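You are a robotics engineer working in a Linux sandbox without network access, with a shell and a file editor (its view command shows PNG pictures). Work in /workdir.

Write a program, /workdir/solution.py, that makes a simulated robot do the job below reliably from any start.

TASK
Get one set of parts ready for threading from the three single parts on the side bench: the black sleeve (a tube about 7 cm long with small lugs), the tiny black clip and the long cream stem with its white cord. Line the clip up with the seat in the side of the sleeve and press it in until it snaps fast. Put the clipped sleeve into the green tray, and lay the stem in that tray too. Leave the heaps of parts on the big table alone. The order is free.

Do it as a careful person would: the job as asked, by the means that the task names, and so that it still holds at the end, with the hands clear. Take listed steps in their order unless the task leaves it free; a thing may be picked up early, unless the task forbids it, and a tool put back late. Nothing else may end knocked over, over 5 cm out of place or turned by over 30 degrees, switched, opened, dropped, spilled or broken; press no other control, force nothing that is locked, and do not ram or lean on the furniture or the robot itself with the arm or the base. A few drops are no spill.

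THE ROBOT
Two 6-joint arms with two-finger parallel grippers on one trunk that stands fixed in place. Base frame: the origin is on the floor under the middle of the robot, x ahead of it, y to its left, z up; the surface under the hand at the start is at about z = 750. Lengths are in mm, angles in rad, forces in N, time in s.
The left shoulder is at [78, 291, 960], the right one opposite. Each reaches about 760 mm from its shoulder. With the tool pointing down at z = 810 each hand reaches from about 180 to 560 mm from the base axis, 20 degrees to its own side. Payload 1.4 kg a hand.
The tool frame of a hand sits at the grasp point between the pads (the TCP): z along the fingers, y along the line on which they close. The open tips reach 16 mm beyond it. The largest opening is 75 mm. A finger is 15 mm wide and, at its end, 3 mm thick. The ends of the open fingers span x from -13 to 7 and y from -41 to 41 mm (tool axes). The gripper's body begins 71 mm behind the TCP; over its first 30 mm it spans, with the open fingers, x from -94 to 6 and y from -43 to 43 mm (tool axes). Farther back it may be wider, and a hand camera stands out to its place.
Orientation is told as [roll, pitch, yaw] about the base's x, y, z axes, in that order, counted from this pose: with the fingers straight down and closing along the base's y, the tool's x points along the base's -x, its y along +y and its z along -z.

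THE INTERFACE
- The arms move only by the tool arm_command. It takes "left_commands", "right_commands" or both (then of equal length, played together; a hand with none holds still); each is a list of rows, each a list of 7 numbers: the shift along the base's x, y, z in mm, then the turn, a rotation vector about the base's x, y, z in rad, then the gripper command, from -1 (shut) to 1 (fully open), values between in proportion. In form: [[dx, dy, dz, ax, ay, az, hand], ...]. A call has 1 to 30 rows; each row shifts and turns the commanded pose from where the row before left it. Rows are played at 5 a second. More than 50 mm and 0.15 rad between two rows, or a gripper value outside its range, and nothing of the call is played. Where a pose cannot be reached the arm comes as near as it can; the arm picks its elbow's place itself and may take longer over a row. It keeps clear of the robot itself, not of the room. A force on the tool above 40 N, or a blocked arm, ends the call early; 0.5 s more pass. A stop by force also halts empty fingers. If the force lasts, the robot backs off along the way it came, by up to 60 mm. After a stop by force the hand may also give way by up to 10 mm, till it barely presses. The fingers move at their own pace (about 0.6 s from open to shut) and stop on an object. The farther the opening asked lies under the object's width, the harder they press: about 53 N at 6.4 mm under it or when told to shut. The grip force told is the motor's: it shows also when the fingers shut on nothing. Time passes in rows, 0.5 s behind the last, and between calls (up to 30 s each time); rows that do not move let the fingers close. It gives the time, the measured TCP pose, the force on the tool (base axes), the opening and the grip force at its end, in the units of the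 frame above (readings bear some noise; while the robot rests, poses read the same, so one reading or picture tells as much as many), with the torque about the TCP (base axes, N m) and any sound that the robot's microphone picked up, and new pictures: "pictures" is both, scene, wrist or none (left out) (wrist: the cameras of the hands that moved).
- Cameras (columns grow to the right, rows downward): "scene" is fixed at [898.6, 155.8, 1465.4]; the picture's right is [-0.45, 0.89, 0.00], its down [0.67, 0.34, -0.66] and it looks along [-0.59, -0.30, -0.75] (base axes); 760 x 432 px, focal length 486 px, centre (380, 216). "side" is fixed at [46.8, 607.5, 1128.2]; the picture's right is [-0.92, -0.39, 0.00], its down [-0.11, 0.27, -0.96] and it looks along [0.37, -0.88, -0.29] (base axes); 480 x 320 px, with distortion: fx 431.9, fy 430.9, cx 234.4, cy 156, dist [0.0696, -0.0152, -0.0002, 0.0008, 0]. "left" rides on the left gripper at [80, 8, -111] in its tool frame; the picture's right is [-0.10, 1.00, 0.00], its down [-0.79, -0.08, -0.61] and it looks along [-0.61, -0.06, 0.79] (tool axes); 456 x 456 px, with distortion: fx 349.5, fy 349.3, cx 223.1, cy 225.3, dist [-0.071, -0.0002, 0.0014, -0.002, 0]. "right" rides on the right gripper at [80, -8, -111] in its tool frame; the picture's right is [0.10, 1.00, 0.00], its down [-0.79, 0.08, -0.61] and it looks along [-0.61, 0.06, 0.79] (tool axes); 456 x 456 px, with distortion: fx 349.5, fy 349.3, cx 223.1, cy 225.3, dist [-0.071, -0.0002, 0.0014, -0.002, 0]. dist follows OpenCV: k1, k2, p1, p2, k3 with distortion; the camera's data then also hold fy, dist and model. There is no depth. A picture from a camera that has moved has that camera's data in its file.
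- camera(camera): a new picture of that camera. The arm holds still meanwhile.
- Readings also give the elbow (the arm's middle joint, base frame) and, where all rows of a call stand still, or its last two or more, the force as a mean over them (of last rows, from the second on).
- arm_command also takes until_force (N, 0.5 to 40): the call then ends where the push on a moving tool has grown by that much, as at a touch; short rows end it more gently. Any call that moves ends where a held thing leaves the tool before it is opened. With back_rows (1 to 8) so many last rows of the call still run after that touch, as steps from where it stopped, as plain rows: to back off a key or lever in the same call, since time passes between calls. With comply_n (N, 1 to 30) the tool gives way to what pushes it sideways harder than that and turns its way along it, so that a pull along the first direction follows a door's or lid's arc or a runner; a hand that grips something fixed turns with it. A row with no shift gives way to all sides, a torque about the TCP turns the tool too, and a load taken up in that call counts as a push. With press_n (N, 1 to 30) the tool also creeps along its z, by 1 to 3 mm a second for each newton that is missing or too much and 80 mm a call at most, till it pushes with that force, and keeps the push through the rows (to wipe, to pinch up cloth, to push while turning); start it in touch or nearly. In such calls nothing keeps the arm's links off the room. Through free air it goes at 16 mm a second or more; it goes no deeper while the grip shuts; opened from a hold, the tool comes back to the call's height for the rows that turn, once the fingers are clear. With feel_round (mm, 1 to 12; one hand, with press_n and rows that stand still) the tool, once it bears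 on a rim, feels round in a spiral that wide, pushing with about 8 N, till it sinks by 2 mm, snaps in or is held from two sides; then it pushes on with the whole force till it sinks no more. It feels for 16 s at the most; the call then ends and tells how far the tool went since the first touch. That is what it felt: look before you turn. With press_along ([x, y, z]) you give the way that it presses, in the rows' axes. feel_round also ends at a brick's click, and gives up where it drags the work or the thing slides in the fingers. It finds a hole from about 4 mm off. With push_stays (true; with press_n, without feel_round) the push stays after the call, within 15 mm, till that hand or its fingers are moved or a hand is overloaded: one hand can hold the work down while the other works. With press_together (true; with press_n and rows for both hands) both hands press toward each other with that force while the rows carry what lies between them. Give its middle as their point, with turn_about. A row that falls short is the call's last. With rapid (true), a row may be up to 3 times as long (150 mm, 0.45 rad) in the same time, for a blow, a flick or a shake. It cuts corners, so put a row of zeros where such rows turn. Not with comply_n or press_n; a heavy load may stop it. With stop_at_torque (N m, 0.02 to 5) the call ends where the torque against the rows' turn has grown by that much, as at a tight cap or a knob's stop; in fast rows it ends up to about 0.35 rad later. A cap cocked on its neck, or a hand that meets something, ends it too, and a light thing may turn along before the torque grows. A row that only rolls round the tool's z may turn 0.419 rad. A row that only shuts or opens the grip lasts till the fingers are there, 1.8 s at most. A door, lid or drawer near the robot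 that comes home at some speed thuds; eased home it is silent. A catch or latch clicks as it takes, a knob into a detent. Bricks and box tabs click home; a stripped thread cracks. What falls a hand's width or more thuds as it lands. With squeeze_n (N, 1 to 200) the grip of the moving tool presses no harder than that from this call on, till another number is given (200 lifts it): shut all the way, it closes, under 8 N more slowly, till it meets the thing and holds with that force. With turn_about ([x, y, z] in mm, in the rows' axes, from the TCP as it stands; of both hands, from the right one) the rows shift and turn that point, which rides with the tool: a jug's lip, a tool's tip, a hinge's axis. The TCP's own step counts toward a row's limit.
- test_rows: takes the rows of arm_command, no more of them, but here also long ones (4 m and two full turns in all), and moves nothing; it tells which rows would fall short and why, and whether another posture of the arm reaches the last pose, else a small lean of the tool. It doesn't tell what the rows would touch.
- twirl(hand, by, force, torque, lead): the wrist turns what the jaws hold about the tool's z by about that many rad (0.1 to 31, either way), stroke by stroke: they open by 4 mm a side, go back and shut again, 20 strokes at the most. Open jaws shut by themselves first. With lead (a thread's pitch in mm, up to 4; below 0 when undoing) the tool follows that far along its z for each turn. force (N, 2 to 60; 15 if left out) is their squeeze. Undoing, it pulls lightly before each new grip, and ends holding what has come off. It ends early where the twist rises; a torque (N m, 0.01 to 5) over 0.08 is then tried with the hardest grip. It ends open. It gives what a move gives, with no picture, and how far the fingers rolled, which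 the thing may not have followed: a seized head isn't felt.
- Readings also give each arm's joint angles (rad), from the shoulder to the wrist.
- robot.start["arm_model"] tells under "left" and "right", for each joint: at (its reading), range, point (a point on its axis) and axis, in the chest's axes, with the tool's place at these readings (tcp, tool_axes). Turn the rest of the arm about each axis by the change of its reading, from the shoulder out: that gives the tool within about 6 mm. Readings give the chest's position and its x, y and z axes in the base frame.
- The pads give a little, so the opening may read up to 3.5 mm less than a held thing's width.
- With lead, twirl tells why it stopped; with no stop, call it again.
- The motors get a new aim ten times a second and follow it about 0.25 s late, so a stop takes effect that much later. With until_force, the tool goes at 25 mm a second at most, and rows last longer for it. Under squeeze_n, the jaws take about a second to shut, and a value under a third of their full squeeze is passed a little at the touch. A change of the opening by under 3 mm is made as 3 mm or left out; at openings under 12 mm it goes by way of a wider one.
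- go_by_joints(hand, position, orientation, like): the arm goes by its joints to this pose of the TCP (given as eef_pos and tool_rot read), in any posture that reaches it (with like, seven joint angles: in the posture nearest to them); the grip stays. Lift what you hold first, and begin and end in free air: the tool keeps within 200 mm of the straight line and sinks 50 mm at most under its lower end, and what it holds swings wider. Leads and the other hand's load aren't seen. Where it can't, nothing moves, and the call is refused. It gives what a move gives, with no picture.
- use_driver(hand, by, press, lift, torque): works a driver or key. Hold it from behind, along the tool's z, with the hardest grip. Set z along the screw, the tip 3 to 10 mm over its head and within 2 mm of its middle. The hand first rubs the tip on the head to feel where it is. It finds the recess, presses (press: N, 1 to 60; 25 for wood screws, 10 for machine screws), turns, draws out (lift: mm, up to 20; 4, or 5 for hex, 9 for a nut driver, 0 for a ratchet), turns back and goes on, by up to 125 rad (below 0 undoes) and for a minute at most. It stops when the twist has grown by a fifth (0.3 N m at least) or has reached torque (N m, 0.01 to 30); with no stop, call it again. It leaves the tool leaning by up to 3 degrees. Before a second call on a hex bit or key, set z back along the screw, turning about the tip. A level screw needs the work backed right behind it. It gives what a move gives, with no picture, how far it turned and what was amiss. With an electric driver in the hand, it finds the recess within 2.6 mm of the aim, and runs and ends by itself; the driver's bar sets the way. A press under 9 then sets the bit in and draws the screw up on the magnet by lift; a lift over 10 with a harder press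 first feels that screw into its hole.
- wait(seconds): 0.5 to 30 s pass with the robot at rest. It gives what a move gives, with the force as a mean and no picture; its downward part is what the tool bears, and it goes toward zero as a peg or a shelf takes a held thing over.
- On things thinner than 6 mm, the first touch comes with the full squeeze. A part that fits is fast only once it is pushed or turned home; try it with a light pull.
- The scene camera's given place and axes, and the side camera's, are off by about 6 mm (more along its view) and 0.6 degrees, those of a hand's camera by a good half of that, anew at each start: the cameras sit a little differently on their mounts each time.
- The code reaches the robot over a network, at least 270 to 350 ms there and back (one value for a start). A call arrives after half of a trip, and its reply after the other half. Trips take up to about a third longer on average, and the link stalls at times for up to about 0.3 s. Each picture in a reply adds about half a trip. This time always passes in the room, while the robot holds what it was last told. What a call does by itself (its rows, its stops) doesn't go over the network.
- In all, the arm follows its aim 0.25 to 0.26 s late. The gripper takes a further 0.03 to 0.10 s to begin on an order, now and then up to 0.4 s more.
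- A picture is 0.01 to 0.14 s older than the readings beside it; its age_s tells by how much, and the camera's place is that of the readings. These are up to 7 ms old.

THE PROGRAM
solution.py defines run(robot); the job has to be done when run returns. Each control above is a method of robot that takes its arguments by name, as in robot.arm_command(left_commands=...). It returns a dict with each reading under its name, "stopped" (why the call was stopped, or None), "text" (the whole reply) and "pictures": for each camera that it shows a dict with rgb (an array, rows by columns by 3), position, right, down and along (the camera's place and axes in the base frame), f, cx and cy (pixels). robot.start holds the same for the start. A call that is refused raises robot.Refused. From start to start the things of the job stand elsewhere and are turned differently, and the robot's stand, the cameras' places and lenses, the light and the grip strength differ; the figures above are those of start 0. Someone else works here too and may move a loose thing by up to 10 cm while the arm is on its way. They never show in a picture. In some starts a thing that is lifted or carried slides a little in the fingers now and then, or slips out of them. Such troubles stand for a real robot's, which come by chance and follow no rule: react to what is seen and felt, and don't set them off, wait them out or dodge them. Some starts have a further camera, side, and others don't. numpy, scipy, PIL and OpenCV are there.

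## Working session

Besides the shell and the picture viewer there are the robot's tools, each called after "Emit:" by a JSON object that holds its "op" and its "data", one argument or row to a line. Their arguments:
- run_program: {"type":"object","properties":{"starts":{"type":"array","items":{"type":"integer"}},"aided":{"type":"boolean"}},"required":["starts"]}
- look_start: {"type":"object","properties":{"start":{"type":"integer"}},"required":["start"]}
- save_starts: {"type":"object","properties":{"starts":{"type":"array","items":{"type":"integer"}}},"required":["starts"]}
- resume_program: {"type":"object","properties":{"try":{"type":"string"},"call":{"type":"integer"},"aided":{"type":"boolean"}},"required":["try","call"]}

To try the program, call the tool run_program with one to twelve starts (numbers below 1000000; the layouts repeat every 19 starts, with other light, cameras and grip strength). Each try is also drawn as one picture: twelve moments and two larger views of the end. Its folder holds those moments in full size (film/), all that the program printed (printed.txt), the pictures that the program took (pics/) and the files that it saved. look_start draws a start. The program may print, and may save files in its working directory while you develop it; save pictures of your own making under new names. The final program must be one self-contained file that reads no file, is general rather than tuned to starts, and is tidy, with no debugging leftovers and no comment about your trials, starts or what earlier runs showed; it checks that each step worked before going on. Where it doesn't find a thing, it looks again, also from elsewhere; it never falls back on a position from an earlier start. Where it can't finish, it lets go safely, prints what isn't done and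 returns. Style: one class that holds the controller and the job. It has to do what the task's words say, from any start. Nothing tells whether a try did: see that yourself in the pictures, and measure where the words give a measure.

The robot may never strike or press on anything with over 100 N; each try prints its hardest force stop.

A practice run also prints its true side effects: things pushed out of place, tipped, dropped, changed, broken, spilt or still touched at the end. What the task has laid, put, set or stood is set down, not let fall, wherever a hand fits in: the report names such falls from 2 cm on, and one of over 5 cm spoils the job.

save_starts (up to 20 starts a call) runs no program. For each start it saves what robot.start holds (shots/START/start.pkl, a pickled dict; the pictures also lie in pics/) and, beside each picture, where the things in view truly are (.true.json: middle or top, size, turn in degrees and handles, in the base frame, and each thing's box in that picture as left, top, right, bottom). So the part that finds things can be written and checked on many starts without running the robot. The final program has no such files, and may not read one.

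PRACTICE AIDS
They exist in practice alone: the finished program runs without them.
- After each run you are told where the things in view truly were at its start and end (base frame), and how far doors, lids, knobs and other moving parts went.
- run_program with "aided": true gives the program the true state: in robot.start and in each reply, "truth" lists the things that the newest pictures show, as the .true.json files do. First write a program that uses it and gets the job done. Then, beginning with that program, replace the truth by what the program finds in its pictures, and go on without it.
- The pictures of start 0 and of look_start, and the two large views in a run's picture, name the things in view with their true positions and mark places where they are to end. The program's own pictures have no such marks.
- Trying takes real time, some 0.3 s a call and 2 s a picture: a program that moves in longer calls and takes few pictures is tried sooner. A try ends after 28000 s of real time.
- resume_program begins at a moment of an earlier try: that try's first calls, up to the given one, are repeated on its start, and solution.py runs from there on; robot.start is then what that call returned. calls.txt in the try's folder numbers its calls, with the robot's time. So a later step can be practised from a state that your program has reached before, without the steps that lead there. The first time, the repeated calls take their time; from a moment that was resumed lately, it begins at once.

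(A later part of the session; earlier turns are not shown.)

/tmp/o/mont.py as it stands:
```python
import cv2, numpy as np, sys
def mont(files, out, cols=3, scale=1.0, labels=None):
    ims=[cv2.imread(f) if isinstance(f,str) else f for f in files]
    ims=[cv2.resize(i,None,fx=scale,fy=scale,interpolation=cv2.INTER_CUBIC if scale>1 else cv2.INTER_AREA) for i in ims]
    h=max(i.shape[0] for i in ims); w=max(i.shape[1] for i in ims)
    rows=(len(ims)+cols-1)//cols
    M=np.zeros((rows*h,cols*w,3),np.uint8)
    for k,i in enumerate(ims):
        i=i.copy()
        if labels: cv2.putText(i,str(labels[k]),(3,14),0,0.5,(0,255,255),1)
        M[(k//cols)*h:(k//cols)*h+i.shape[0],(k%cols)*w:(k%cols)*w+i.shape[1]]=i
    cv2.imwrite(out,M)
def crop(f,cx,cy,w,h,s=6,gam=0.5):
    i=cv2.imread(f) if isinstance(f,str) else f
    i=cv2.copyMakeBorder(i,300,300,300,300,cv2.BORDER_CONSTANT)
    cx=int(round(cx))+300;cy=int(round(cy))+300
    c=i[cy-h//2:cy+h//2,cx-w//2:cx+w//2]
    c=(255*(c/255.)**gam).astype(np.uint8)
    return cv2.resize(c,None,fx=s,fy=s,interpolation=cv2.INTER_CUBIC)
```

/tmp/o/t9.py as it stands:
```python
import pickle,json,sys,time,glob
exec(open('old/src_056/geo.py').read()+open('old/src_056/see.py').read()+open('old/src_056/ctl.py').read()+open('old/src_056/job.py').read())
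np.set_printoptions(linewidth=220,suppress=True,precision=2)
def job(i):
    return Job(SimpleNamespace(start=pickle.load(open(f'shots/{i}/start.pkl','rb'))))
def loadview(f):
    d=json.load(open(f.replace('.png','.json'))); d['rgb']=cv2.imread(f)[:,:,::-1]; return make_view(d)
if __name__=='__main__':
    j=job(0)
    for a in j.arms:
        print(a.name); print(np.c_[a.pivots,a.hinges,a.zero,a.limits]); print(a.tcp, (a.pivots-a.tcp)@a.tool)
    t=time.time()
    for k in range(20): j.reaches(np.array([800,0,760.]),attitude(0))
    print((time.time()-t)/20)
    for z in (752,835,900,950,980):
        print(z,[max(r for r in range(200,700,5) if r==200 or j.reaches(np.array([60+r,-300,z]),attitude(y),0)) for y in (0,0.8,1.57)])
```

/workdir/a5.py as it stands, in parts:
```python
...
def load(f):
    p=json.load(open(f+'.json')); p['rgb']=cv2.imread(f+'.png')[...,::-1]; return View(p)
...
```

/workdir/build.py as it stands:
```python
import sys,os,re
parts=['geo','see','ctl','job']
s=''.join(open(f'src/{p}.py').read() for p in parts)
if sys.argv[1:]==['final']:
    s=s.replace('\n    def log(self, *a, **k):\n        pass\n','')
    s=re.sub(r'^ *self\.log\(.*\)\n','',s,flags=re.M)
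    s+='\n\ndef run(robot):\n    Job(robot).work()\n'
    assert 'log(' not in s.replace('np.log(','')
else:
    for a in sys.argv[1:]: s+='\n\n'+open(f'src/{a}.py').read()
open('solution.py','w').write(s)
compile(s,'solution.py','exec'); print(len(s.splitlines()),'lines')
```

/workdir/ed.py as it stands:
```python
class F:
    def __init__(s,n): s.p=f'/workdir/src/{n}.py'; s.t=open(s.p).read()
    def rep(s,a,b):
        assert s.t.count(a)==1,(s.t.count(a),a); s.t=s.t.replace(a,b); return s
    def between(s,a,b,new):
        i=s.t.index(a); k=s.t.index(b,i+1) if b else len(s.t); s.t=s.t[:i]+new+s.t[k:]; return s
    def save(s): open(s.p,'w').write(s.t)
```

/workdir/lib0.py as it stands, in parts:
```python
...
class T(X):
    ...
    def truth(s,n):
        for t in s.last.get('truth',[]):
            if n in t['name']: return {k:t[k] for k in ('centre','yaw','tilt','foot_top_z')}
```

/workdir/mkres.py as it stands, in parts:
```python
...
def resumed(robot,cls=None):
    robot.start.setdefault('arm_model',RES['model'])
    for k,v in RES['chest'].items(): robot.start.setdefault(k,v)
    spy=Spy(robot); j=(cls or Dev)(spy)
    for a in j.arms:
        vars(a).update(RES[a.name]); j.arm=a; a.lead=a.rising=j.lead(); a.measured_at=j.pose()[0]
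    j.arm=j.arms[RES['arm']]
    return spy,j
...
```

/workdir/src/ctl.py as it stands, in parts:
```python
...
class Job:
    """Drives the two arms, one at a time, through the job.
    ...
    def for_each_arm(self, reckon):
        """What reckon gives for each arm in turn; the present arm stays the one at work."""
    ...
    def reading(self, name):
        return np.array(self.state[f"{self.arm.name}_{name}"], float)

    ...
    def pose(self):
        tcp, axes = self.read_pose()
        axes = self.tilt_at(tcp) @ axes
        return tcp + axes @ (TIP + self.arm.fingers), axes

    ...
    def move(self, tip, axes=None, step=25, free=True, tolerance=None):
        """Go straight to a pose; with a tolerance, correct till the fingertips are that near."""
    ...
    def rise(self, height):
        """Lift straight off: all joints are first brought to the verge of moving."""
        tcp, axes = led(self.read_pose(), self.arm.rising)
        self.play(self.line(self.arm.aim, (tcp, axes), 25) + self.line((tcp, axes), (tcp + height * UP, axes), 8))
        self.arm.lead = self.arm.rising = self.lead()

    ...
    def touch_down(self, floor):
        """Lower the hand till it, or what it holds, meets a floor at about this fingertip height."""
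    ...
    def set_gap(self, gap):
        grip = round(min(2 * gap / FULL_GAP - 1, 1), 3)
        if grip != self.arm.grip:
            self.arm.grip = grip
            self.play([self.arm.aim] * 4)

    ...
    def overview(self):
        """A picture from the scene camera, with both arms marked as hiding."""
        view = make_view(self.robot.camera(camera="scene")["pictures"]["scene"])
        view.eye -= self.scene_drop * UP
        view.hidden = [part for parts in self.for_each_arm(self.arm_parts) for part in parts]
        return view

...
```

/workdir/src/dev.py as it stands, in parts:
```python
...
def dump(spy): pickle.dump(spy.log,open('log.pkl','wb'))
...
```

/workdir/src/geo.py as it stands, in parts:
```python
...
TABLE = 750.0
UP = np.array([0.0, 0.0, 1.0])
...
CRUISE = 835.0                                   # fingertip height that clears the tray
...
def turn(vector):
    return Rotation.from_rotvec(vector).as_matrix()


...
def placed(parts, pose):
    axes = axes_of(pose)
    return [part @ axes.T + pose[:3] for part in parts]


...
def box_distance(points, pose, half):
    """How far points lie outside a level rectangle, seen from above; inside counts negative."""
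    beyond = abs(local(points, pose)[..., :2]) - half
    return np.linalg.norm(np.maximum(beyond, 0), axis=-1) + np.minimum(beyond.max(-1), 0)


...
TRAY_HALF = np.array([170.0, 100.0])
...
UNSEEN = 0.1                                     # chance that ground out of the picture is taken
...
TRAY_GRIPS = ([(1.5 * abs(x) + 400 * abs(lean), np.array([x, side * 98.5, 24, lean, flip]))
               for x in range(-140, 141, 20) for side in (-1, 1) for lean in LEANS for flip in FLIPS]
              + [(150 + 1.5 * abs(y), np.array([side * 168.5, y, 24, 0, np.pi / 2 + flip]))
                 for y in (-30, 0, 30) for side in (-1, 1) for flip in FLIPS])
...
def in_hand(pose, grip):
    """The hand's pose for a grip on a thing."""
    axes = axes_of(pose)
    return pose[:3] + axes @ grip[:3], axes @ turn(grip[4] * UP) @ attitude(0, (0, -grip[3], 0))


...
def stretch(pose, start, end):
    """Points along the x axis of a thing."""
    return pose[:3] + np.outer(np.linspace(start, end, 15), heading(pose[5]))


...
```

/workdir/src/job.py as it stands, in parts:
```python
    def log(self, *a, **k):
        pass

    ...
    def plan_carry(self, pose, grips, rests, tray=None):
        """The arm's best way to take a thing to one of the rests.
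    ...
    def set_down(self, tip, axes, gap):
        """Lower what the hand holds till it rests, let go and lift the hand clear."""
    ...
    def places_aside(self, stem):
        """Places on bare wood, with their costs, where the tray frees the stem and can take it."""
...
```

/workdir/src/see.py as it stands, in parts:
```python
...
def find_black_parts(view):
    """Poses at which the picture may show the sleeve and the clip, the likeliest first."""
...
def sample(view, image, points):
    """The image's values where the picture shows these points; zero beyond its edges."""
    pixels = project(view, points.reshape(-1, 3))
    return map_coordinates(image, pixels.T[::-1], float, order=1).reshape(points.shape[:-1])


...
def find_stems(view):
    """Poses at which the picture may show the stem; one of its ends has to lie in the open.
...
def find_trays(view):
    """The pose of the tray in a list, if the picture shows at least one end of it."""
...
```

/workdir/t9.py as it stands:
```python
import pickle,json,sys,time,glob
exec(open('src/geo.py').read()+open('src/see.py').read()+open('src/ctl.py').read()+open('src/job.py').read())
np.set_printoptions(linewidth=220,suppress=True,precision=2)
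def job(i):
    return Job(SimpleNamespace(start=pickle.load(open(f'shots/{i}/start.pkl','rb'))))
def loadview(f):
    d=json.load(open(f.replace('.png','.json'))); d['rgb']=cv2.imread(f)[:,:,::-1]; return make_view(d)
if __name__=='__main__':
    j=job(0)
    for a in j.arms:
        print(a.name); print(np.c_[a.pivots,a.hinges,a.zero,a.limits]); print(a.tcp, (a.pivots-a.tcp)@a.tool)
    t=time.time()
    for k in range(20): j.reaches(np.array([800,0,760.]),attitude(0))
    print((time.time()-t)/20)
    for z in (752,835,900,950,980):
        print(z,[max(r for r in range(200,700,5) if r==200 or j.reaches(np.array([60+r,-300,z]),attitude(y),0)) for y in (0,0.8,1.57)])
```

```bash
cd /workdir && cat mkres.py src/res.py src/x9.py setx.sh; sed -n 80,92p runs/057_start165/calls.txt | cut -c1-150; grep -n "tray" runs/057_start165/more.txt | cut -c1-160
```

```text
"""state of the job at a call of a logged run, as source text for a resume experiment"""
from lg import *
import re
def state(run,n):
    log=pickle.load(open(f'runs/{run}/log.pkl','rb')); i=int(run.split('start')[1])
    k=max(m for m in range(1,n+1) if log[m-1][0]=='camera'); j,_=jobat(run,k)
    out={}
    first=next(c[2] for c in log if c[0]=='arm_command')
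    st=pickle.load(open(f'shots/{i}/start.pkl','rb'))
    for a in j.arms:
        j.arm=a; j.state=st; aim=j.read_pose(); grip=1
        for c in log[:n]:
            rows=c[1].get(a.name+'_commands')
            if rows:
                for r in rows: aim=(aim[0]+r[:3],turn(r[3:6])@aim[1]); grip=r[6]
                if c[2]['stopped'] or 'out of reach' in c[2]['text']: j.state=c[2]; aim=j.read_pose()
        out[a.name]=dict(aim=aim,grip=grip,tilt=a.tilt,fingers=a.fingers)
    for l in open(f'runs/{run}/more.txt'):
        m=re.match(r'\[(\d+)\] (\w) (?:track|recognise) sleeve \[([^\]]*)\] \[([^\]]*)\]',l)
        if m and int(m[1])<=n: out['sleeve']=np.r_[np.array(m[3].split(),float),np.radians(np.array(m[4].split(),float))]; out['arm']='lr'.index(m[2])
    out['model']=st['arm_model']; out['chest']={k:st[k] for k in('chest position','chest axes')}
    return out
if __name__=='__main__':
    import sys,base64
    s=state(sys.argv[1],int(sys.argv[2]))
    open('src/res.py','w').write('import base64\nRES=pickle.loads(base64.b64decode(%r))\n'%base64.b64encode(pickle.dumps(s))+'''
def resumed(robot,cls=None):
    robot.start.setdefault('arm_model',RES['model'])
    for k,v in RES['chest'].items(): robot.start.setdefault(k,v)
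    spy=Spy(robot); j=(cls or Dev)(spy)
    for a in j.arms:
        vars(a).update(RES[a.name]); j.arm=a; a.lead=a.rising=j.lead(); a.measured_at=j.pose()[0]
    j.arm=j.arms[RES['arm']]
    return spy,j
''')
    print({k:v for k,v in s.items() if k not in('model',)})
import base64
RES=pickle.loads(base64.b64decode(b'gASVkwoAAAAAAAB9lCiMBGxlZnSUfZQojANhaW2UjBZudW1weS5fY29yZS5tdWx0aWFycmF5lIwMX3JlY29uc3RydWN0lJOUjAVudW1weZSMB25kYXJyYXmUk5RLAIWUQwFilIeUUpQoSwFLA4WUaAeMBWR0eXBllJOUjAJmOJSJiIeUUpQoSwOMATyUTk5OSv////9K/////0sAdJRiiUMYNTMzMzPrekAAAAAAAEBdQPn/////G4lAlHSUYmgGaAlLAIWUaAuHlFKUKEsBSwNLA4aUaBOJQ0gLHS8vrvDjv04E+oQCBum/pn6ATU+6jT+ZHEnz/gbpvzarl3HJ7uM/bEuiGdIKkr+cCg6NdmZzPzEKi/om3pa/eHpgeN3977+UdJRihpSMBGdyaXCUR7/wAAAAAAAAjAR0aWx0lGgGaAlLAIWUaAuHlFKUKEsBSwOFlGgTiUMYwnGLtmW8eT/i58bG7IWbPxpWmH15vZ6/lHSUYowHZmluZ2Vyc5RoBmgJSwCFlGgLh5RSlChLAUsDhZRoE4lDGOJ6FK5H4cq/cD0K16Nw3b+5HoXrUbgbwJR0lGJ1jAVyaWdodJR9lChoA2gGaAlLAIWUaAuHlFKUKEsBSwOFlGgTiUMYGjMzMzPzakAuMzMzM5tywAkAAAAAJI5AlHSUYmgGaAlLAIWUaAuHlFKUKEsBSwNLA4aUaBOJQ0gKr6/kV+/vv2LIUVImHG8/Y7bAiqlJsD+U1pzNf+1tP2hPGwvs/+8/jYoUkIOIY7/fUNBNN0qwv0Q2oCjklmG/YL2VEmHv77+UdJRihpRoH0c/yZmZmZmZmmggaAZoCUsAhZRoC4eUUpQoSwFLA4WUaBOJQxjv4xGa7zyMP7zz5UzkYKk/9WG3A3GYTD+UdJRiaCdoBmgJSwCFlGgLh5RSlChLAUsDhZRoE4lDGFyPwvUoXPc/UrgehetR2D+4HoXrUbj6P5R0lGJ1jAZzbGVldmWUaAZoCUsAhZRoC4eUUpQoSwFLBoWUaBOJQzAzMzMzM5t7QGZmZmZmBlhAZmZmZmbuh0D1YbcDcZiMvwAAAAAAAAAAR16d7EXQ6z+UdJRijANhcm2USwCMBW1vZGVslH2UKIwEbGVmdJR9lCiMAmF0lF2UKEe/4good+5OJ0c/tuBMBZIQOEcAAAAAAAAAAEc/+xWq94/u9kc/9cSGrS3LFEc/+Vm+TNdJKEe/4f7FbVz6rWWMBXJhbmdllF2UKF2UKEfABKorFwT/Q0dACCfFrEcbSGVdlChHv/iTAWSEDhdHQAB51eSjgydlXZQoRwAAAAAAAAAARwAAAAAAAAAAZV2UKEc/od+5OJtSAEdACG9EkSmIkGVdlChHv/iTAWSEDhdHP/iTAWSEDhdlXZQoRz+h37k4m1IAR0AI2oBJZntfZV2UKEfAAHnV5KODJ0dAAHnV5KODJ2VljAVwb2ludJRdlChdlChHQE4AAAAAAABHQHLAAAAAAABHwERzMzMzMzNlXZQoR0BTOZmZmZmaR0BzazMzMzMzRwAAAAAAAAAAZV2UKEdAUzmZmZmZmkdAc2szMzMzM0cAAAAAAAAAAGVdlChHQFgzMzMzMzNHQHQ0zMzMzM1HQHBuZmZmZmZlXZQoR0BzYAAAAAAAR0B8oAAAAAAAR0Bw4zMzMzMzZV2UKEdAdXTMzMzMzUdAffGZmZmZmkdAaIZmZmZmZmVdlChHQHNZmZmZmZpHQHykzMzMzM1HQGQczMzMzM1lZYwEYXhpc5RdlChdlChHAAAAAAAAAABHAAAAAAAAAABHv/AAAAAAAABlXZQoR7/hGPxQSBbwRz/rDLKV6eGxRwAAAAAAAAAAZV2UKEcAAAAAAAAAAEcAAAAAAAAAAEcAAAAAAAAAAGVdlChHv+EY/FBIFvBHP+sMspXp4bFHAAAAAAAAAABlXZQoR7/hGPxQSBbwRz/rDLKV6eGxRwAAAAAAAAAAZV2UKEc/6wyylenhsUc/4Rj8UEgW8Ee/UGJN0vGp/GVdlChHP4CWu5jH4oJHv4ZSvTw2ETRHP+//Lkjopx5lZYwGc2xpZGVzlF2UKImJ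iYmJiYlljAN0Y3CUXZQoR0BwiAAAAAAAR0B8uzMzMzMzR0A+TMzMzMzNZYwJdG9vbF9heGVzlF2UKF2UKEe/8AAAAAAAAEe/VvAGjbi6x0c/gJa7mMfigmVdlChHv1VMmF8G9pRHP+//Lkjopx5HP4aHKwIMSbplXZQoR7+AlruYx+KCRz+GUr08NhE0R7/v/y5I6KceZWV1jAVyaWdodJR9lChoVV2UKEc/1dlVcUuct0c/1IrFwT/Q0EcAAAAAAAAAAEc/+K13MY/FBUc/9GH58BuGbkc/+QYaYNRWLkc/1c3dbgTAWWVoV12UKF2UKEfABKorFwT/Q0dACCfFrEcbSGVdlChHv/iTAWSEDhdHQAB51eSjgydlXZQoRwAAAAAAAAAARwAAAAAAAAAAZV2UKEc/od+5OJtSAEdACG9EkSmIkGVdlChHv/iTAWSEDhdHP/iTAWSEDhdlXZQoRz+h37k4m1IAR0AI2oBJZntfZV2UKEfAAHnV5KODJ0dAAHnV5KODJ2VlaGBdlChdlChHQE4AAAAAAABHwHLAAAAAAABHwERzMzMzMzNlXZQoR0BTszMzMzMzR8ByVMzMzMzNRwAAAAAAAAAAZV2UKEdAU7MzMzMzM0fAclTMzMzMzUcAAAAAAAAAAGVdlChHQGOpmZmZmZpHwHCWZmZmZmZHQG9QAAAAAABlXZQoR0B4qzMzMzMzR8BmozMzMzMzR0BtrMzMzMzNZV2UKEdAewMzMzMzM0fAZPmZmZmZmkdAZHAAAAAAAGVdlChHQHixmZmZmZpHwGaWZmZmZmZHQGADMzMzMzNlZWhpXZQoXZQoRwAAAAAAAAAARwAAAAAAAAAARz/wAAAAAAAAZV2UKEe/1W1c+qzZ6Ec/7idSVGCqZUcAAAAAAAAAAGVdlChHAAAAAAAAAABHAAAAAAAAAABHAAAAAAAAAABlXZQoR7/VbVz6rNnoRz/uJ1JUYKplRwAAAAAAAAAAZV2UKEe/1W1c+qzZ6Ec/7idSVGCqZUcAAAAAAAAAAGVdlChHv+4nUlRgqmVHv9VruYx+KCRHv3LXcxj8UEhlXZQoRz9hNATqSowVRz+ALeANG3F2R7/wAAAAAAAAZWVocl2UKImJiYmJiYllaHRdlChHQHX0zMzMzM1HwGZ2ZmZmZmZHwAgAAAAAAABlaHZdlChdlChHv/AAAAAAAABHv0OpKjBVMmFHv2E0BOpKjBVlXZQoR79G8AaNuLrHRz/wAAAAAAAARz+ALeANG3F2ZV2UKEc/YTQE6kqMFUc/gC3gDRtxdke/8AAAAAAAAGVldXWMBWNoZXN0lH2UKIwOY2hlc3QgcG9zaXRpb26UXZQoRz+5mZmZmZmaR4AAAAAAAAAAR0COAAAAAAAAZYwKY2hlc3QgYXhlc5RdlChdlChHP/AAAAAAAABHAAAAAAAAAABHAAAAAAAAAABlXZQoRwAAAAAAAAAARz/wAAAAAAAARwAAAAAAAAAAZV2UKEcAAAAAAAAAAEcAAAAAAAAAAEc/8AAAAAAAAGVldXUu'))

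def resumed(robot,cls=None):
    robot.start.setdefault('arm_model',RES['model'])
    for k,v in RES['chest'].items(): robot.start.setdefault(k,v)
    spy=Spy(robot); j=(cls or Dev)(spy)
    for a in j.arms:
        vars(a).update(RES[a.name]); j.arm=a; a.lead=a.rising=j.lead(); a.measured_at=j.pose()[0]
    j.arm=j.arms[RES['arm']]
    return spy,j
GAP,DX,DY=3,0,1.8
def run(robot):
    spy,j=resumed(robot)
    try:
        log=j.log
        def lg(tag,*a,**k):
            if tag=='push': print('push',a[0],a[1],rel(spy))
            elif tag=='seat' and a[0]: print('seat',a[1],rel(spy))
            elif tag=='after': print('after',a[0],rel(spy))
            else: log(tag,*a,**k)
        j.log=lg
        j.move(j.pose()[0]+10*UP); j.arm.rising=j.arm.lead; j.move(j.pose()[0]-10*UP)
        sleeve=j.line_up(RES['sleeve'],np.array([-1.5+DX,DY,1.8]),(0.7,0.6))
        j.hold((j.arm.lead + j.arm.rising) / 2); j.set_gap(25); j.rise(12); j.log('after','open')
        j.press_clip(sleeve)
    except Setback as e: print(e)
    except Exception: traceback.print_exc()
    print('END',GAP,DX,DY,j.sounds,rel(spy))
    dump(spy)
sed -i "1s/.*/GAP,DX,DY=$1/" src/x9.py; python3 build.py dev res x9
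80 123.0 s arm_command
81 123.4 s camera
82 123.9 s camera
83 126.0 s arm_command
84 127.5 s arm_command
85 128.5 s arm_command
86 130.3 s arm_command
87 132.3 s arm_command
88 134.1 s arm_command
89 135.6 s arm_command
90 136.7 s arm_command
91 139.6 s arm_command
92 140.9 s arm_command
1:[3] r search tray 0 [ 528.  -178.6  750.9    0.     0.     1.6]
2:[3] r left the stem is not in the tray the clip is not fast in the sleeve the sleeve is not in the tray
5:[13] r tray [ 0.  98.5 24.   0.   0. ] [-2.7 -0.   0.   0.   0.  -0. ] [ -20. -100.    0.    0.    0.    0.]
6:[18] r clasp tray 2.7 [ 427.8 -180.3  776.5]
7:[33] r search tray 0 [ 506.4 -276.3  745.1    0.     0.     1.6]
8:[33] r left the stem is not in the tray the tray is not back in its place the clip is not fast in the sleeve the sleeve is not in the tray
16:[72] r search tray 0 [ 504.3 -276.8  749.6    0.     0.     1.6]
17:[72] r left the tray is not back in its place the clip is not fast in the sleeve the sleeve is not in the tray
19:[82] r tray [ 0.  98.5 24.   0.   0. ] [-2.7 -0.1  0.   0.   0.  -0. ] [23.7 98.2  0.   0.   0.   0. ]
20:[87] r clasp tray 2.7 [ 403.7 -277.6  774.6]
21:[100] r search tray 0 [ 530.5 -181.6  750.5    0.     0.     1.6]
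22:[100] r left the clip is not fast in the sleeve the sleeve is not in the tray
59:[170] l search tray 0 [ 530.5 -181.6  750.     0.     0.     1.6]
60:[170] l left the sleeve is not in the tray
69:[209] r search tray 0 [ 530.7 -180.4  749.7    0.     0.     1.6]
```

```bash
cd /workdir && sed -i "s/j.arm=j.arms\[RES\['arm'\]\]/j.arm=j.arms[RES.get('arm',1)]/" mkres.py && python3 mkres.py 057_start165 87 >/dev/null && cat > src/x10.py <<'E'
LIFT,STEP=0,10
def run(robot):
    spy,j=resumed(robot)
    def where():
        s,t=spy.truth['stem'],spy.truth['tray']
        d=(np.array(s['centre'])-t['centre'])@turn(np.radians(t['yaw'])*UP)
        return f"{d} {s['yaw']-t['yaw']:.0f} tray {t['centre']} {t['yaw']:.0f} {t['tilt']} F{j.reading('force')}"
    try:
        j.overview(); tip,axes=j.pose(); print(where())
        for k in range(24):
            goal=tip+((24,98,0) if k%2==0 else (0,0,0))+LIFT*UP
            j.move(goal,axes,step=STEP); a=where()
            j.move(goal,axes,step=STEP); print(k,a,'|',where())
    except Setback as e: print(e)
    except Exception: traceback.print_exc()
    dump(spy)
E
python3 build.py dev res x10
```

```text
Traceback (most recent call last):
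  File "/workdir/mkres.py", line 25, in <module>
    s=state(sys.argv[1],int(sys.argv[2]))
  File "/workdir/mkres.py", line 9, in state
    st=pickle.load(open(f'shots/{i}/start.pkl','rb'))
                   ~~~~^^^^^^^^^^^^^^^^^^^^^^^^^^^^^
FileNotFoundError: [Errno 2] No such file or directory: 'shots/165/start.pkl'
Traceback (most recent call last):
  File "/workdir/build.py", line 10, in <module>
    for a in sys.argv[1:]: s+='\n\n'+open(f'src/{a}.py').read()
                                     ~~~~^^^^^^^^^^^^^^^
FileNotFoundError: [Errno 2] No such file or directory: 'src/x10.py'
```

Emit:
{"op": "resume_program", "data": {
  "try": "057_start165",
  "call": 87,
  "aided": true
}}

```text
start 165: the program ran to its end; ended at 316 s after 118 calls; force stops 0; side effects: finished tray was pushed out of place; picture: runs/058_start165/film.png
truly, at the start (base frame, mm): spare black sleeve middle [384.0, 51.0, 758.0], turned -85.0 degrees; green tray middle [525.0, -173.0, 776.0], turned 2.0 degrees; spare stem middle [389.0, -74.0, 754.0], turned 10.0 degrees; loose clip middle [280.0, 70.0, 752.0], turned 180.0 degrees; stem's tied cord middle [289.0, -191.0, 752.0]; steel scoop middle [800.0, -400.0, 771.0], turned 0.0 degrees
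truly, at the end (base frame, mm): spare black sleeve middle [516.0, -223.0, 762.0], turned -175.0 degrees; green tray middle [500.0, -272.0, 772.0], turned 1.0 degrees; spare stem middle [469.0, -278.0, 759.0], turned 91.0 degrees; white tip middle [467.0, -163.0, 757.0], turned to -1.2 degrees (shut 0.0, open 90.0); loose clip middle [514.0, -224.0, 771.0], turned 5.0 degrees; stem's tied cord middle [521.0, -360.0, 756.0]
truly, parts that move: white tip turns from 0 (shut) to 90 (open) degrees: -1.2 at the start, -1.2 to -1.2 on the way, -1.2 at the end
Setback: the stem already lies in the tray.
   at [4]
  [73] heard: snap
Done.
```

Emit:
{"op": "save_starts", "data": {
  "starts": [160,165,170]
}}

```text
shots/160: start.pkl, pics/000_scene.true.json, pics/000_right.true.json, pics/000_left.true.json, pics/000_side.true.json
shots/165: start.pkl, pics/000_scene.true.json, pics/000_right.true.json, pics/000_left.true.json, pics/000_side.true.json
shots/170: start.pkl, pics/000_scene.true.json, pics/000_right.true.json, pics/000_left.true.json, pics/000_side.true.json
```

```bash
cd /workdir && cat > src/x10.py <<'E'
LIFT,STEP=0,10
def run(robot):
    spy,j=resumed(robot)
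    def where():
        s,t=spy.truth['stem'],spy.truth['tray']
        d=(np.array(s['centre'])-t['centre'])@turn(np.radians(t['yaw'])*UP)
        return f"{d} {s['yaw']-t['yaw']:.0f} tray {t['centre']} {t['yaw']:.0f} {t['tilt']} F{j.reading('force')}"
    try:
        j.overview(); tip,axes=j.pose(); print(where())
        for k in range(24):
            goal=tip+((24,98,0) if k%2==0 else (0,0,0))+LIFT*UP
            j.move(goal,axes,step=STEP); a=where()
            j.move(goal,axes,step=STEP); print(k,a,'|',where())
    except Setback as e: print(e)
    except Exception: traceback.print_exc()
    dump(spy)
E
python3 mkres.py 057_start165 87 >/dev/null && python3 build.py dev res x10
```

```text
1541 lines
```

Emit:
{"op": "resume_program", "data": {
  "try": "057_start165",
  "call": 87,
  "aided": true
}}

```text
start 165: the program ran to its end; ended at 230 s after 49 calls; force stops 0; side effects: finished tray was pushed out of place; finished tray is still touched; picture: runs/060_start165/film.png
truly, at the start (base frame, mm): spare black sleeve middle [384.0, 51.0, 758.0], turned -85.0 degrees; green tray middle [525.0, -173.0, 776.0], turned 2.0 degrees; spare stem middle [389.0, -74.0, 754.0], turned 10.0 degrees; loose clip middle [280.0, 70.0, 752.0], turned 180.0 degrees; stem's tied cord middle [289.0, -191.0, 752.0]; steel scoop middle [800.0, -400.0, 771.0], turned 0.0 degrees
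truly, at the end (base frame, mm): spare black sleeve middle [384.0, 51.0, 758.0], turned -85.0 degrees; green tray middle [501.0, -272.0, 773.0], turned 1.0 degrees; spare stem middle [479.0, -279.0, 759.0], turned 96.0 degrees; white tip middle [467.0, -165.0, 757.0], turned to -1.2 degrees (shut 0.0, open 90.0); stem's tied cord middle [535.0, -362.0, 757.0]; loose clip middle [280.0, 70.0, 752.0], turned 180.0 degrees
truly, parts that move: white tip turns from 0 (shut) to 90 (open) degrees: -1.2 at the start, -1.2 to -1 on the way, -1.2 at the end
3  2. ]
7 [-27.3  -7.1 -15. ] 91 tray [503.0, -265.0, 774.0] 2 1 F[3.1 2.6 1.3] | [-28.3  -7.  -14. ] 91 tray [502.0, -269.0, 774.0] 2 1 F[2.2 0.5 2.6]
8 [-27.  -7. -13.] 92 tray [520.0, -187.0, 772.0] 0 0 F[-5.5 -3.4  1.3] | [-27.  -8. -13.] 92 tray [522.0, -182.0, 772.0] 0 0 F[-4.3 -4.1  0.8]
9 [-27.3  -8.1 -15. ] 92 tray [503.0, -263.0, 774.0] 2 1 F[3.2 2.5 1.5] | [-27.1  -7.5 -15. ] 92 tray [501.0, -271.0, 774.0] 1 1 F[3.8 1.9 2.2]
10 [-26.  -8. -13.] 93 tray [519.0, -186.0, 772.0] 0 0 F[-4.9 -3.3  1.7] | [-26.2  -8.5 -13. ] 92 tray [523.0, -179.0, 772.0] 1 0 F[-5.2 -3.9  1.2]
11 [-27.3  -8.1 -14. ] 92 tray [504.0, -262.0, 773.0] 2 0 F[3.8 3.4 1.5] | [-26.3  -7.1 -14. ] 92 tray [501.0, -270.0, 774.0] 2 1 F[4.5 2.6 0.4]
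12 [-27.  -8. -13.] 93 tray [520.0, -187.0, 772.0] 0 0 F[-4.1 -2.8  1.8] | [-26.1  -7.5 -13. ] 92 tray [523.0, -181.0, 772.0] 1 0 F[-7.  -4.4  0.6]
13 [-26.3  -8.1 -14. ] 92 tray [503.0, -264.0, 773.0] 2 1 F[3.3 2.  1. ] | [-26.3  -8.1 -14. ] 92 tray [500.0, -270.0, 774.0] 2 1 F[-0.8  1.5  2.1]
14 [-26.  -8. -13.] 93 tray [519.0, -185.0, 772.0] 0 0 F[-0.5  0.1 -0.4] | [-26.1  -7.5 -14. ] 92 tray [521.0, -181.0, 773.0] 1 0 F[-7.4 -4.1  1.6]
15 [-26.3  -7.1 -15. ] 92 tray [505.0, -263.0, 774.0] 2 1 F[3.8 2.3 1.4] | [-26.3  -7.1 -14. ] 92 tray [503.0, -269.0, 774.0] 2 1 F[4.8 2.5 2.5]
16 [-26.  -8. -13.] 93 tray [519.0, -187.0, 772.0] 0 0 F[-4.2 -2.5  0.6] | [-26.1  -6.5 -13. ] 92 tray [522.0, -182.0, 772.0] 1 0 F[-4.3 -3.2  0.5]
17 [-26.3  -8.1 -14. ] 93 tray [503.0, -262.0, 773.0] 2 0 F[-0.2  2.7  2.8] | [-26.1  -6.5 -15. ] 93 tray [500.0, -271.0, 774.0] 1 1 F[2.1 2.5 2.3]
18 [-25.1  -6.6 -13. ] 93 tray [520.0, -186.0, 772.0] 1 0 F[-6.1 -2.8  0.9] | [-25.1  -7.6 -14. ] 93 tray [523.0, -180.0, 773.0] 1 0 F[-3.9 -2.   0.3]
19 [-25.3  -8.1 -15. ] 93 tray [504.0, -263.0, 774.0] 2 1 F[3.6 2.4 1.8] | [-25.3  -7.1 -14. ] 92 tray [501.0, -269.0, 774.0] 2 1 F[3.6 3.6 1.4]
20 [-25.  -8. -13.] 93 tray [520.0, -187.0, 772.0] 0 0 F[-3.7 -2.7 -0.1] | [-26.1  -7.5 -13. ] 93 tray [523.0, -181.0, 772.0] 1 0 F[-4.2 -2.7  0.7]
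21 [-25.3  -7.1 -14. ] 93 tray [502.0, -264.0, 773.0] 2 0 F[3.8 2.4 0.7] | [-25.3  -7.1 -14. ] 93 tray [501.0, -269.0, 773.0] 2 1 F[3.9 3.3 2.7]
22 [-23.  -7. -13.] 95 tray [520.0, -185.0, 772.0] 0 0 F[-2.1 -1.9  0.9] | [-23.1  -6.6 -13. ] 94 tray [522.0, -181.0, 772.0] 1 0 F[-1.4 -1.4  0.1]
23 [-23.3  -7.2 -15. ] 94 tray [504.0, -262.0, 774.0] 2 1 F[4.6 2.8 1. ] | [-22.1  -6.6 -14. ] 95 tray [501.0, -272.0, 773.0] 1 1 F[4.6 2.1 1.4]
```

```bash
cd /workdir && sed -i '1s/.*/LIFT,STEP=22,10/' src/x10.py && sed -i 's/print(k,a,.|.,where())/print(k,a[:24],"|",where()[:62])/' src/x10.py && python3 build.py dev res x10
```

```text
1541 lines
```

Emit:
{"op": "resume_program", "data": {
  "try": "057_start165",
  "call": 87,
  "aided": true
}}

```text
start 165: the program ran to its end; ended at 231 s after 49 calls; force stops 0; side effects: finished tray was pushed out of place; finished tray is still touched; picture: runs/061_start165/film.png
truly, at the start (base frame, mm): spare black sleeve middle [384.0, 51.0, 758.0], turned -85.0 degrees; green tray middle [525.0, -173.0, 776.0], turned 2.0 degrees; spare stem middle [389.0, -74.0, 754.0], turned 10.0 degrees; loose clip middle [280.0, 70.0, 752.0], turned 180.0 degrees; stem's tied cord middle [289.0, -191.0, 752.0]; steel scoop middle [800.0, -400.0, 771.0], turned 0.0 degrees
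truly, at the end (base frame, mm): spare black sleeve middle [384.0, 51.0, 758.0], turned -85.0 degrees; green tray middle [498.0, -271.0, 793.0], turned 1.0 degrees; spare stem middle [465.0, -271.0, 779.0], turned 88.0 degrees; white tip middle [468.0, -157.0, 777.0], turned to -1.2 degrees (shut 0.0, open 90.0); stem's tied cord middle [518.0, -357.0, 777.0]; loose clip middle [280.0, 70.0, 752.0], turned 180.0 degrees
truly, parts that move: white tip turns from 0 (shut) to 90 (open) degrees: -1.2 at the start, -1.2 to 19 on the way, -1.2 at the end
[-31.1  -5.5 -14. ] 90 tray [499.0, -272.0, 773.0] 1 0 F[-0.2 -0.5  1.8]
0 [-31.1  -5.5 -13. ] 90 t | [-30.1  -5.5 -14. ] 90 tray [521.0, -179.0, 789.0] 1 1 F[ 1.1 
1 [-30.1  -5.5 -14. ] 90 t | [-30.1  -5.5 -14. ] 90 tray [499.0, -270.0, 794.0] 1 1 F[ 3.1 
2 [-29.1  -6.5 -14. ] 91 t | [-30.1  -6.5 -14. ] 90 tray [525.0, -180.0, 795.0] 1 0 F[-4.1 
3 [-30.1  -5.5 -14. ] 90 t | [-30.1  -5.5 -14. ] 91 tray [499.0, -269.0, 792.0] 1 0 F[ 3.7 
4 [-29.2  -6.  -14. ] 90 t | [-29.1  -6.5 -15. ] 91 tray [525.0, -179.0, 796.0] 1 0 F[-3.4 
5 [-29.1  -5.5 -14. ] 91 t | [-27.   -0.5  20. ] 92 tray [499.0, -272.0, 793.0] 1 0 F[ 3.4 
6 [-29.   0. -15.] 90 tray | [-29.   -0.5 -14. ] 90 tray [524.0, -180.0, 794.0] 1 0 F[-7.2 
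7 [-30.   -0.5 -14. ] 90 t | [-29.   -0.5 -14. ] 90 tray [498.0, -272.0, 793.0] 1 0 F[ 3.6 
8 [-30.    0.5 -14. ] 90 t | [-29.   -0.5 -14. ] 90 tray [523.0, -179.0, 795.0] 1 0 F[-4.6 
9 [-30.    0.5 -14. ] 90 t | [-29.    0.5 -14. ] 90 tray [498.0, -270.0, 792.0] 1 0 F[ 2.7 
10 [-30.    0.5 -14. ] 90 t | [-30.    0.5 -14. ] 90 tray [525.0, -180.0, 795.0] 1 0 F[-4.2 
11 [-30.   -0.5 -14. ] 90 t | [-30.   -0.5 -14. ] 90 tray [499.0, -270.0, 792.0] 1 0 F[-0.2 
12 [-29.   -0.5 -15. ] 90 t | [-29.    0.5 -14. ] 90 tray [523.0, -180.0, 794.0] 1 0 F[-5.  
13 [-29.    0.5 -14. ] 90 t | [-30.   0. -14.] 89 tray [498.0, -271.0, 793.0] 2 0 F[ 6.4  0.
14 [-32.    0.6 -15. ] 89 t | [-32.    0.6 -14. ] 89 tray [523.0, -180.0, 794.0] 1 0 F[-6.9 
15 [-32.    0.6 -14. ] 88 t | [-32.    0.6 -14. ] 89 tray [499.0, -271.0, 792.0] 1 0 F[ 6.7 
16 [-32.    1.6 -15. ] 89 t | [-31.    1.5 -14. ] 88 tray [524.0, -180.0, 796.0] 1 0 F[-3.6 
17 [-32.    1.6 -13. ] 89 t | [-33.    0.6 -12. ] 88 tray [498.0, -269.0, 793.0] 1 0 F[ 0.4 
18 [-32.    0.6 -15. ] 89 t | [-32.    0.6 -14. ] 88 tray [524.0, -180.0, 794.0] 1 0 F[-4.1 
19 [-33.    0.6 -13. ] 88 t | [-32.    0.6  -7. ] 88 tray [498.0, -271.0, 792.0] 1 0 F[ 2.8 
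20 [-33.9   2.2 -14. ] 87 t | [-34.    0.6 -14. ] 87 tray [524.0, -179.0, 794.0] 1 0 F[-5.9 
21 [-34.    0.6 -13. ] 87 t | [-34.    0.6 -14. ] 88 tray [499.0, -271.0, 794.0] 1 0 F[ 2.4 
22 [-33.    0.6 -15. ] 88 t | [-34.    0.6 -14. ] 88 tray [524.0, -178.0, 794.0] 1 0 F[-2.6 
23 [-33.    0.6 -13. ] 88 t | [-33.    0.6 -14. ] 87 tray [498.0, -271.0, 793.0] 1 0 F[ 3.3
```

```bash
cd /workdir && cat > t30.py <<'E'
from lg import *
out={}
for i in list(range(19))+list(range(100,119)):
    st=pickle.load(open(f'shots/{i}/start.pkl','rb')); j=Job(SimpleNamespace(start=st,camera=lambda camera:st)); v=j.overview(); t=find_trays(v)
    if not t: continue
    j.scene_drop=t[0][2]-TABLE; v=j.view=j.overview(); t=find_trays(v)[0]; t[2]=TABLE; j.tray=t
    s=find_stems(v)
    if not s: continue
    G=j.places_aside(s[0]); P=j.for_each_arm(lambda:j.plan_carry(t,TRAY_GRIPS,G)); p=min(P,key=lambda p:p.cost)
    T={x['name'].split()[-1]:x for x in json.load(open(f'shots/{i}/pics/000_scene.true.json'))['things']} if 0 else None
    B=find_black_parts(v); d=[]
    for n in('sleeve','clip'):
        if B[n]: d.append(min(box_distance(stretch(B[n][0],-34,34) if n=='sleeve' else B[n][0][:3],t+(p.rest-t)*f,TRAY_HALF).min() for f in np.linspace(0,1,6)))
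    print(i,(p.rest-t)[:2],np.round(d),end=' ; ')
E
python3 t30.py; python3 - <<'E'
import sys; sys.path.insert(0,'/workdir')
from ed import F
j=F('job')
j.rep('''        self.touch_down(tip[2])
        self.set_gap(gap)
        self.rise(25)
        self.move(np.r_[tip[:2], CRUISE - 20], axes)
''','''        self.touch_down(tip[2])
        self.release(tip, axes, gap)

    def release(self, tip, axes, gap):
        self.set_gap(gap)
        self.rise(25)
        self.move(np.r_[tip[:2], CRUISE - 20], axes)
''')
j.rep('''"""Lift the tray by its wall and set it down at the best of the goals."""''','''"""Take the tray by its wall to the best of the goals. Once filled it is slid, so that nothing jumps."""''')
j.rep('''        self.move(tip + 22 * UP, axes, step=6, tolerance=5)
        tip, axes = in_hand(seen + goal - self.tray, grip)
        self.move(tip + 22 * UP, axes, step=10)
        self.set_down(tip, axes, 45)
''','''        end, end_axes = in_hand(seen + goal - self.tray, grip)
        if self.stowed:
            self.move(end + 3 * UP, end_axes, step=10, tolerance=6)
            self.release(end, end_axes, 45)
        else:
            self.move(tip + 22 * UP, axes, step=6, tolerance=5)
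            self.move(end + 22 * UP, end_axes, step=10)
            self.set_down(end, end_axes, 45)
''')
j.rep('''                points = placed([floor], goal)[0]
                points = points[box_distance(points, self.tray, TRAY_HALF) > 12]
                places.append((3 * np.hypot(*shift) + 3 * (sample(self.view, taken, points) + UNSEEN).sum()
''','''                points = np.vstack(placed([floor], goal) + placed([floor], (self.tray + goal) / 2))
                points = points[box_distance(points, self.tray, TRAY_HALF) > 12]
                places.append((3 * np.hypot(*shift) + 2.5 * (sample(self.view, taken, points) + UNSEEN).sum()
''')
j.rep('''"""Places on bare wood, with their costs, where the tray frees the stem and can take it."""''','''"""Places with their costs where the tray frees the stem and can take it, with bare wood on the way."""''')
j.save()
E
echo; echo; python3 t30.py
```

```text
0 [ -20. -100.] [134. 157.] ; 1 [ -20. -100.] [116. 156.] ; 2 [ -40. -100.] [ 66. 158.] ; 3 [ -20. -100.] [140. 158.] ; 4 [ -20. -100.] [ 93. 153.] ; 5 [ -20. -100.] [120. 155.] ; 6 [ -20. -100.] [140. 153.] ; 7 [-60. 120.] [ 55. 155.] ; 8 [ -20. -100.] [120. 162.] ; 9 [ -20. -100.] [150. 158.] ; 10 [ -20. -100.] [126. 150.] ; 11 [-60. 120.] [ 45. 157.] ; 12 [ -20. -100.] [ 60. 155.] ; 13 [  20. -100.] [ 39. 159.] ; 14 [ -20. -100.] [108. 159.] ; 15 [ -20. -100.] [ 30. 153.] ; 16 [-100.  120.] [ 57. 148.] ; 17 [-60. 120.] [150. 159.] ; 18 [ -20. -100.] [ 77. 156.] ; 100 [ 40. -80.] [127. 161.] ; 101 [ -20. -100.] [137. 149.] ; 102 [-60. 120.] [ 53. 152.] ; 103 [ -20. -100.] [107. 153.] ; 104 [ -20. -100.] [147. 154.] ; 105 [ -20. -100.] [165.] ; 106 [-100.  120.] [ 52. 152.] ; 107 [ -40. -100.] [ 60. 153.] ; 108 [ -20. -100.] [ 39. 158.] ; 109 [ -20. -100.] [109. 159.]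 ; 110 [ -20. -100.] [ 28. 154.] ; 111 [-100.  120.] [ 62. 152.] ; 112 [-60. 120.] [144. 154.] ; 113 [ -20. -100.] [ 80. 160.] ; 114 [ -20. -100.] [131. 157.] ; 115 [ -20. -100.] [115. 156.] ; 116 [ -20. -100.] [ 70. 154.] ; 117 [ -20. -100.] [138. 155.] ; 118 [ -20. -100.] [ 92. 154.] ; 

0 [   0. -100.] [146. 157.] ; 1 [ -20. -100.] [116. 156.] ; 2 [ -40. -100.] [ 66. 158.] ; 3 [ -20. -100.] [140. 158.] ; 4 [ -20. -100.] [ 93. 153.] ; 5 [ -20. -100.] [120. 155.] ; 6 [ -20. -100.] [140. 153.] ; 7 [-60. 120.] [ 55. 155.] ; 8 [ -20. -100.] [120. 162.] ; 9 [ -20. -100.] [150. 158.] ; 10 [ -20. -100.] [126. 150.] ; 11 [-60. 120.] [ 45. 157.] ; 12 [ -40. -100.] [ 60. 155.] ; 13 [  20. -100.] [ 39. 159.] ; 14 [ -20. -100.] [108. 159.] ; 15 [ -20. -100.] [ 30. 153.] ; 16 [-100.  120.] [ 57. 148.] ; 17 [-60. 120.] [150. 159.] ; 18 [ -20. -100.] [ 77. 156.] ; 100 [ 40. -80.] [127. 161.] ; 101 [ -20. -100.] [137. 149.] ; 102 [-60. 120.] [ 53. 152.] ; 103 [ -20. -100.] [107. 153.] ; 104 [   0. -100.] [162. 154.] ; 105 [  20. -100.] [173.] ; 106 [-100.  120.] [ 52. 152.] ; 107 [ -40. -100.] [ 60. 153.] ; 108 [ -20. -100.] [ 39. 158.] ; 109 [   0. -100.] [109. 159.] ; 110 [ -20. -100.] [ 28. 154.] ; 111 [-100.  120.] [ 62. 152.] ; 112 [-60. 120.] [144. 154.] ; 113 [  20. -100.] [ 80. 160.] ; 114 [ -20. -100.] [131. 157.] ; 115 [ -20. -100.] [115. 156.] ; 116 [ -20. -100.] [ 70. 154.] ; 117 [ -20. -100.] [138. 155.] ; 118 [ -20. -100.] [ 92. 154.] ; 
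```

```bash
cd /workdir && python3 build.py dev x6 && cat > t31.py <<'E'
"""stem motion relative to the tray after it was laid, tray offset from home, end heights"""
import pickle,numpy as np,glob,sys
for f in sorted(sum((glob.glob(f'/workdir/runs/{r}_*/log.pkl') for r in sys.argv[1:]),[])):
    L=pickle.load(open(f,'rb')); prev=None; moves=[]; T={}
    for n,(k,kw,o) in enumerate(L,1):
        t={x['name'].split()[-1]:x for x in o.get('truth',[])}; T.update(t)
        if 'stem' in t and 'tray' in t:
            d=np.array(t['stem']['centre'])-t['tray']['centre']; a=np.radians(t['tray']['yaw']); d=np.array([d[0]*np.cos(a)+d[1]*np.sin(a),-d[0]*np.sin(a)+d[1]*np.cos(a),d[2]])
            inside=abs(d[0])<100 and abs(d[1])<170 and -16<d[2]<-11
            if prev is not None and np.linalg.norm(d-prev)>6: moves.append((n,(d-prev).round().tolist()))
            prev=d if (inside and n>60) or prev is not None else None
    print(f[14:-8],'stem z',T['stem']['centre'][2],'sleeve z',T['sleeve']['centre'][2],moves)
E
```

```text
1524 lines
```

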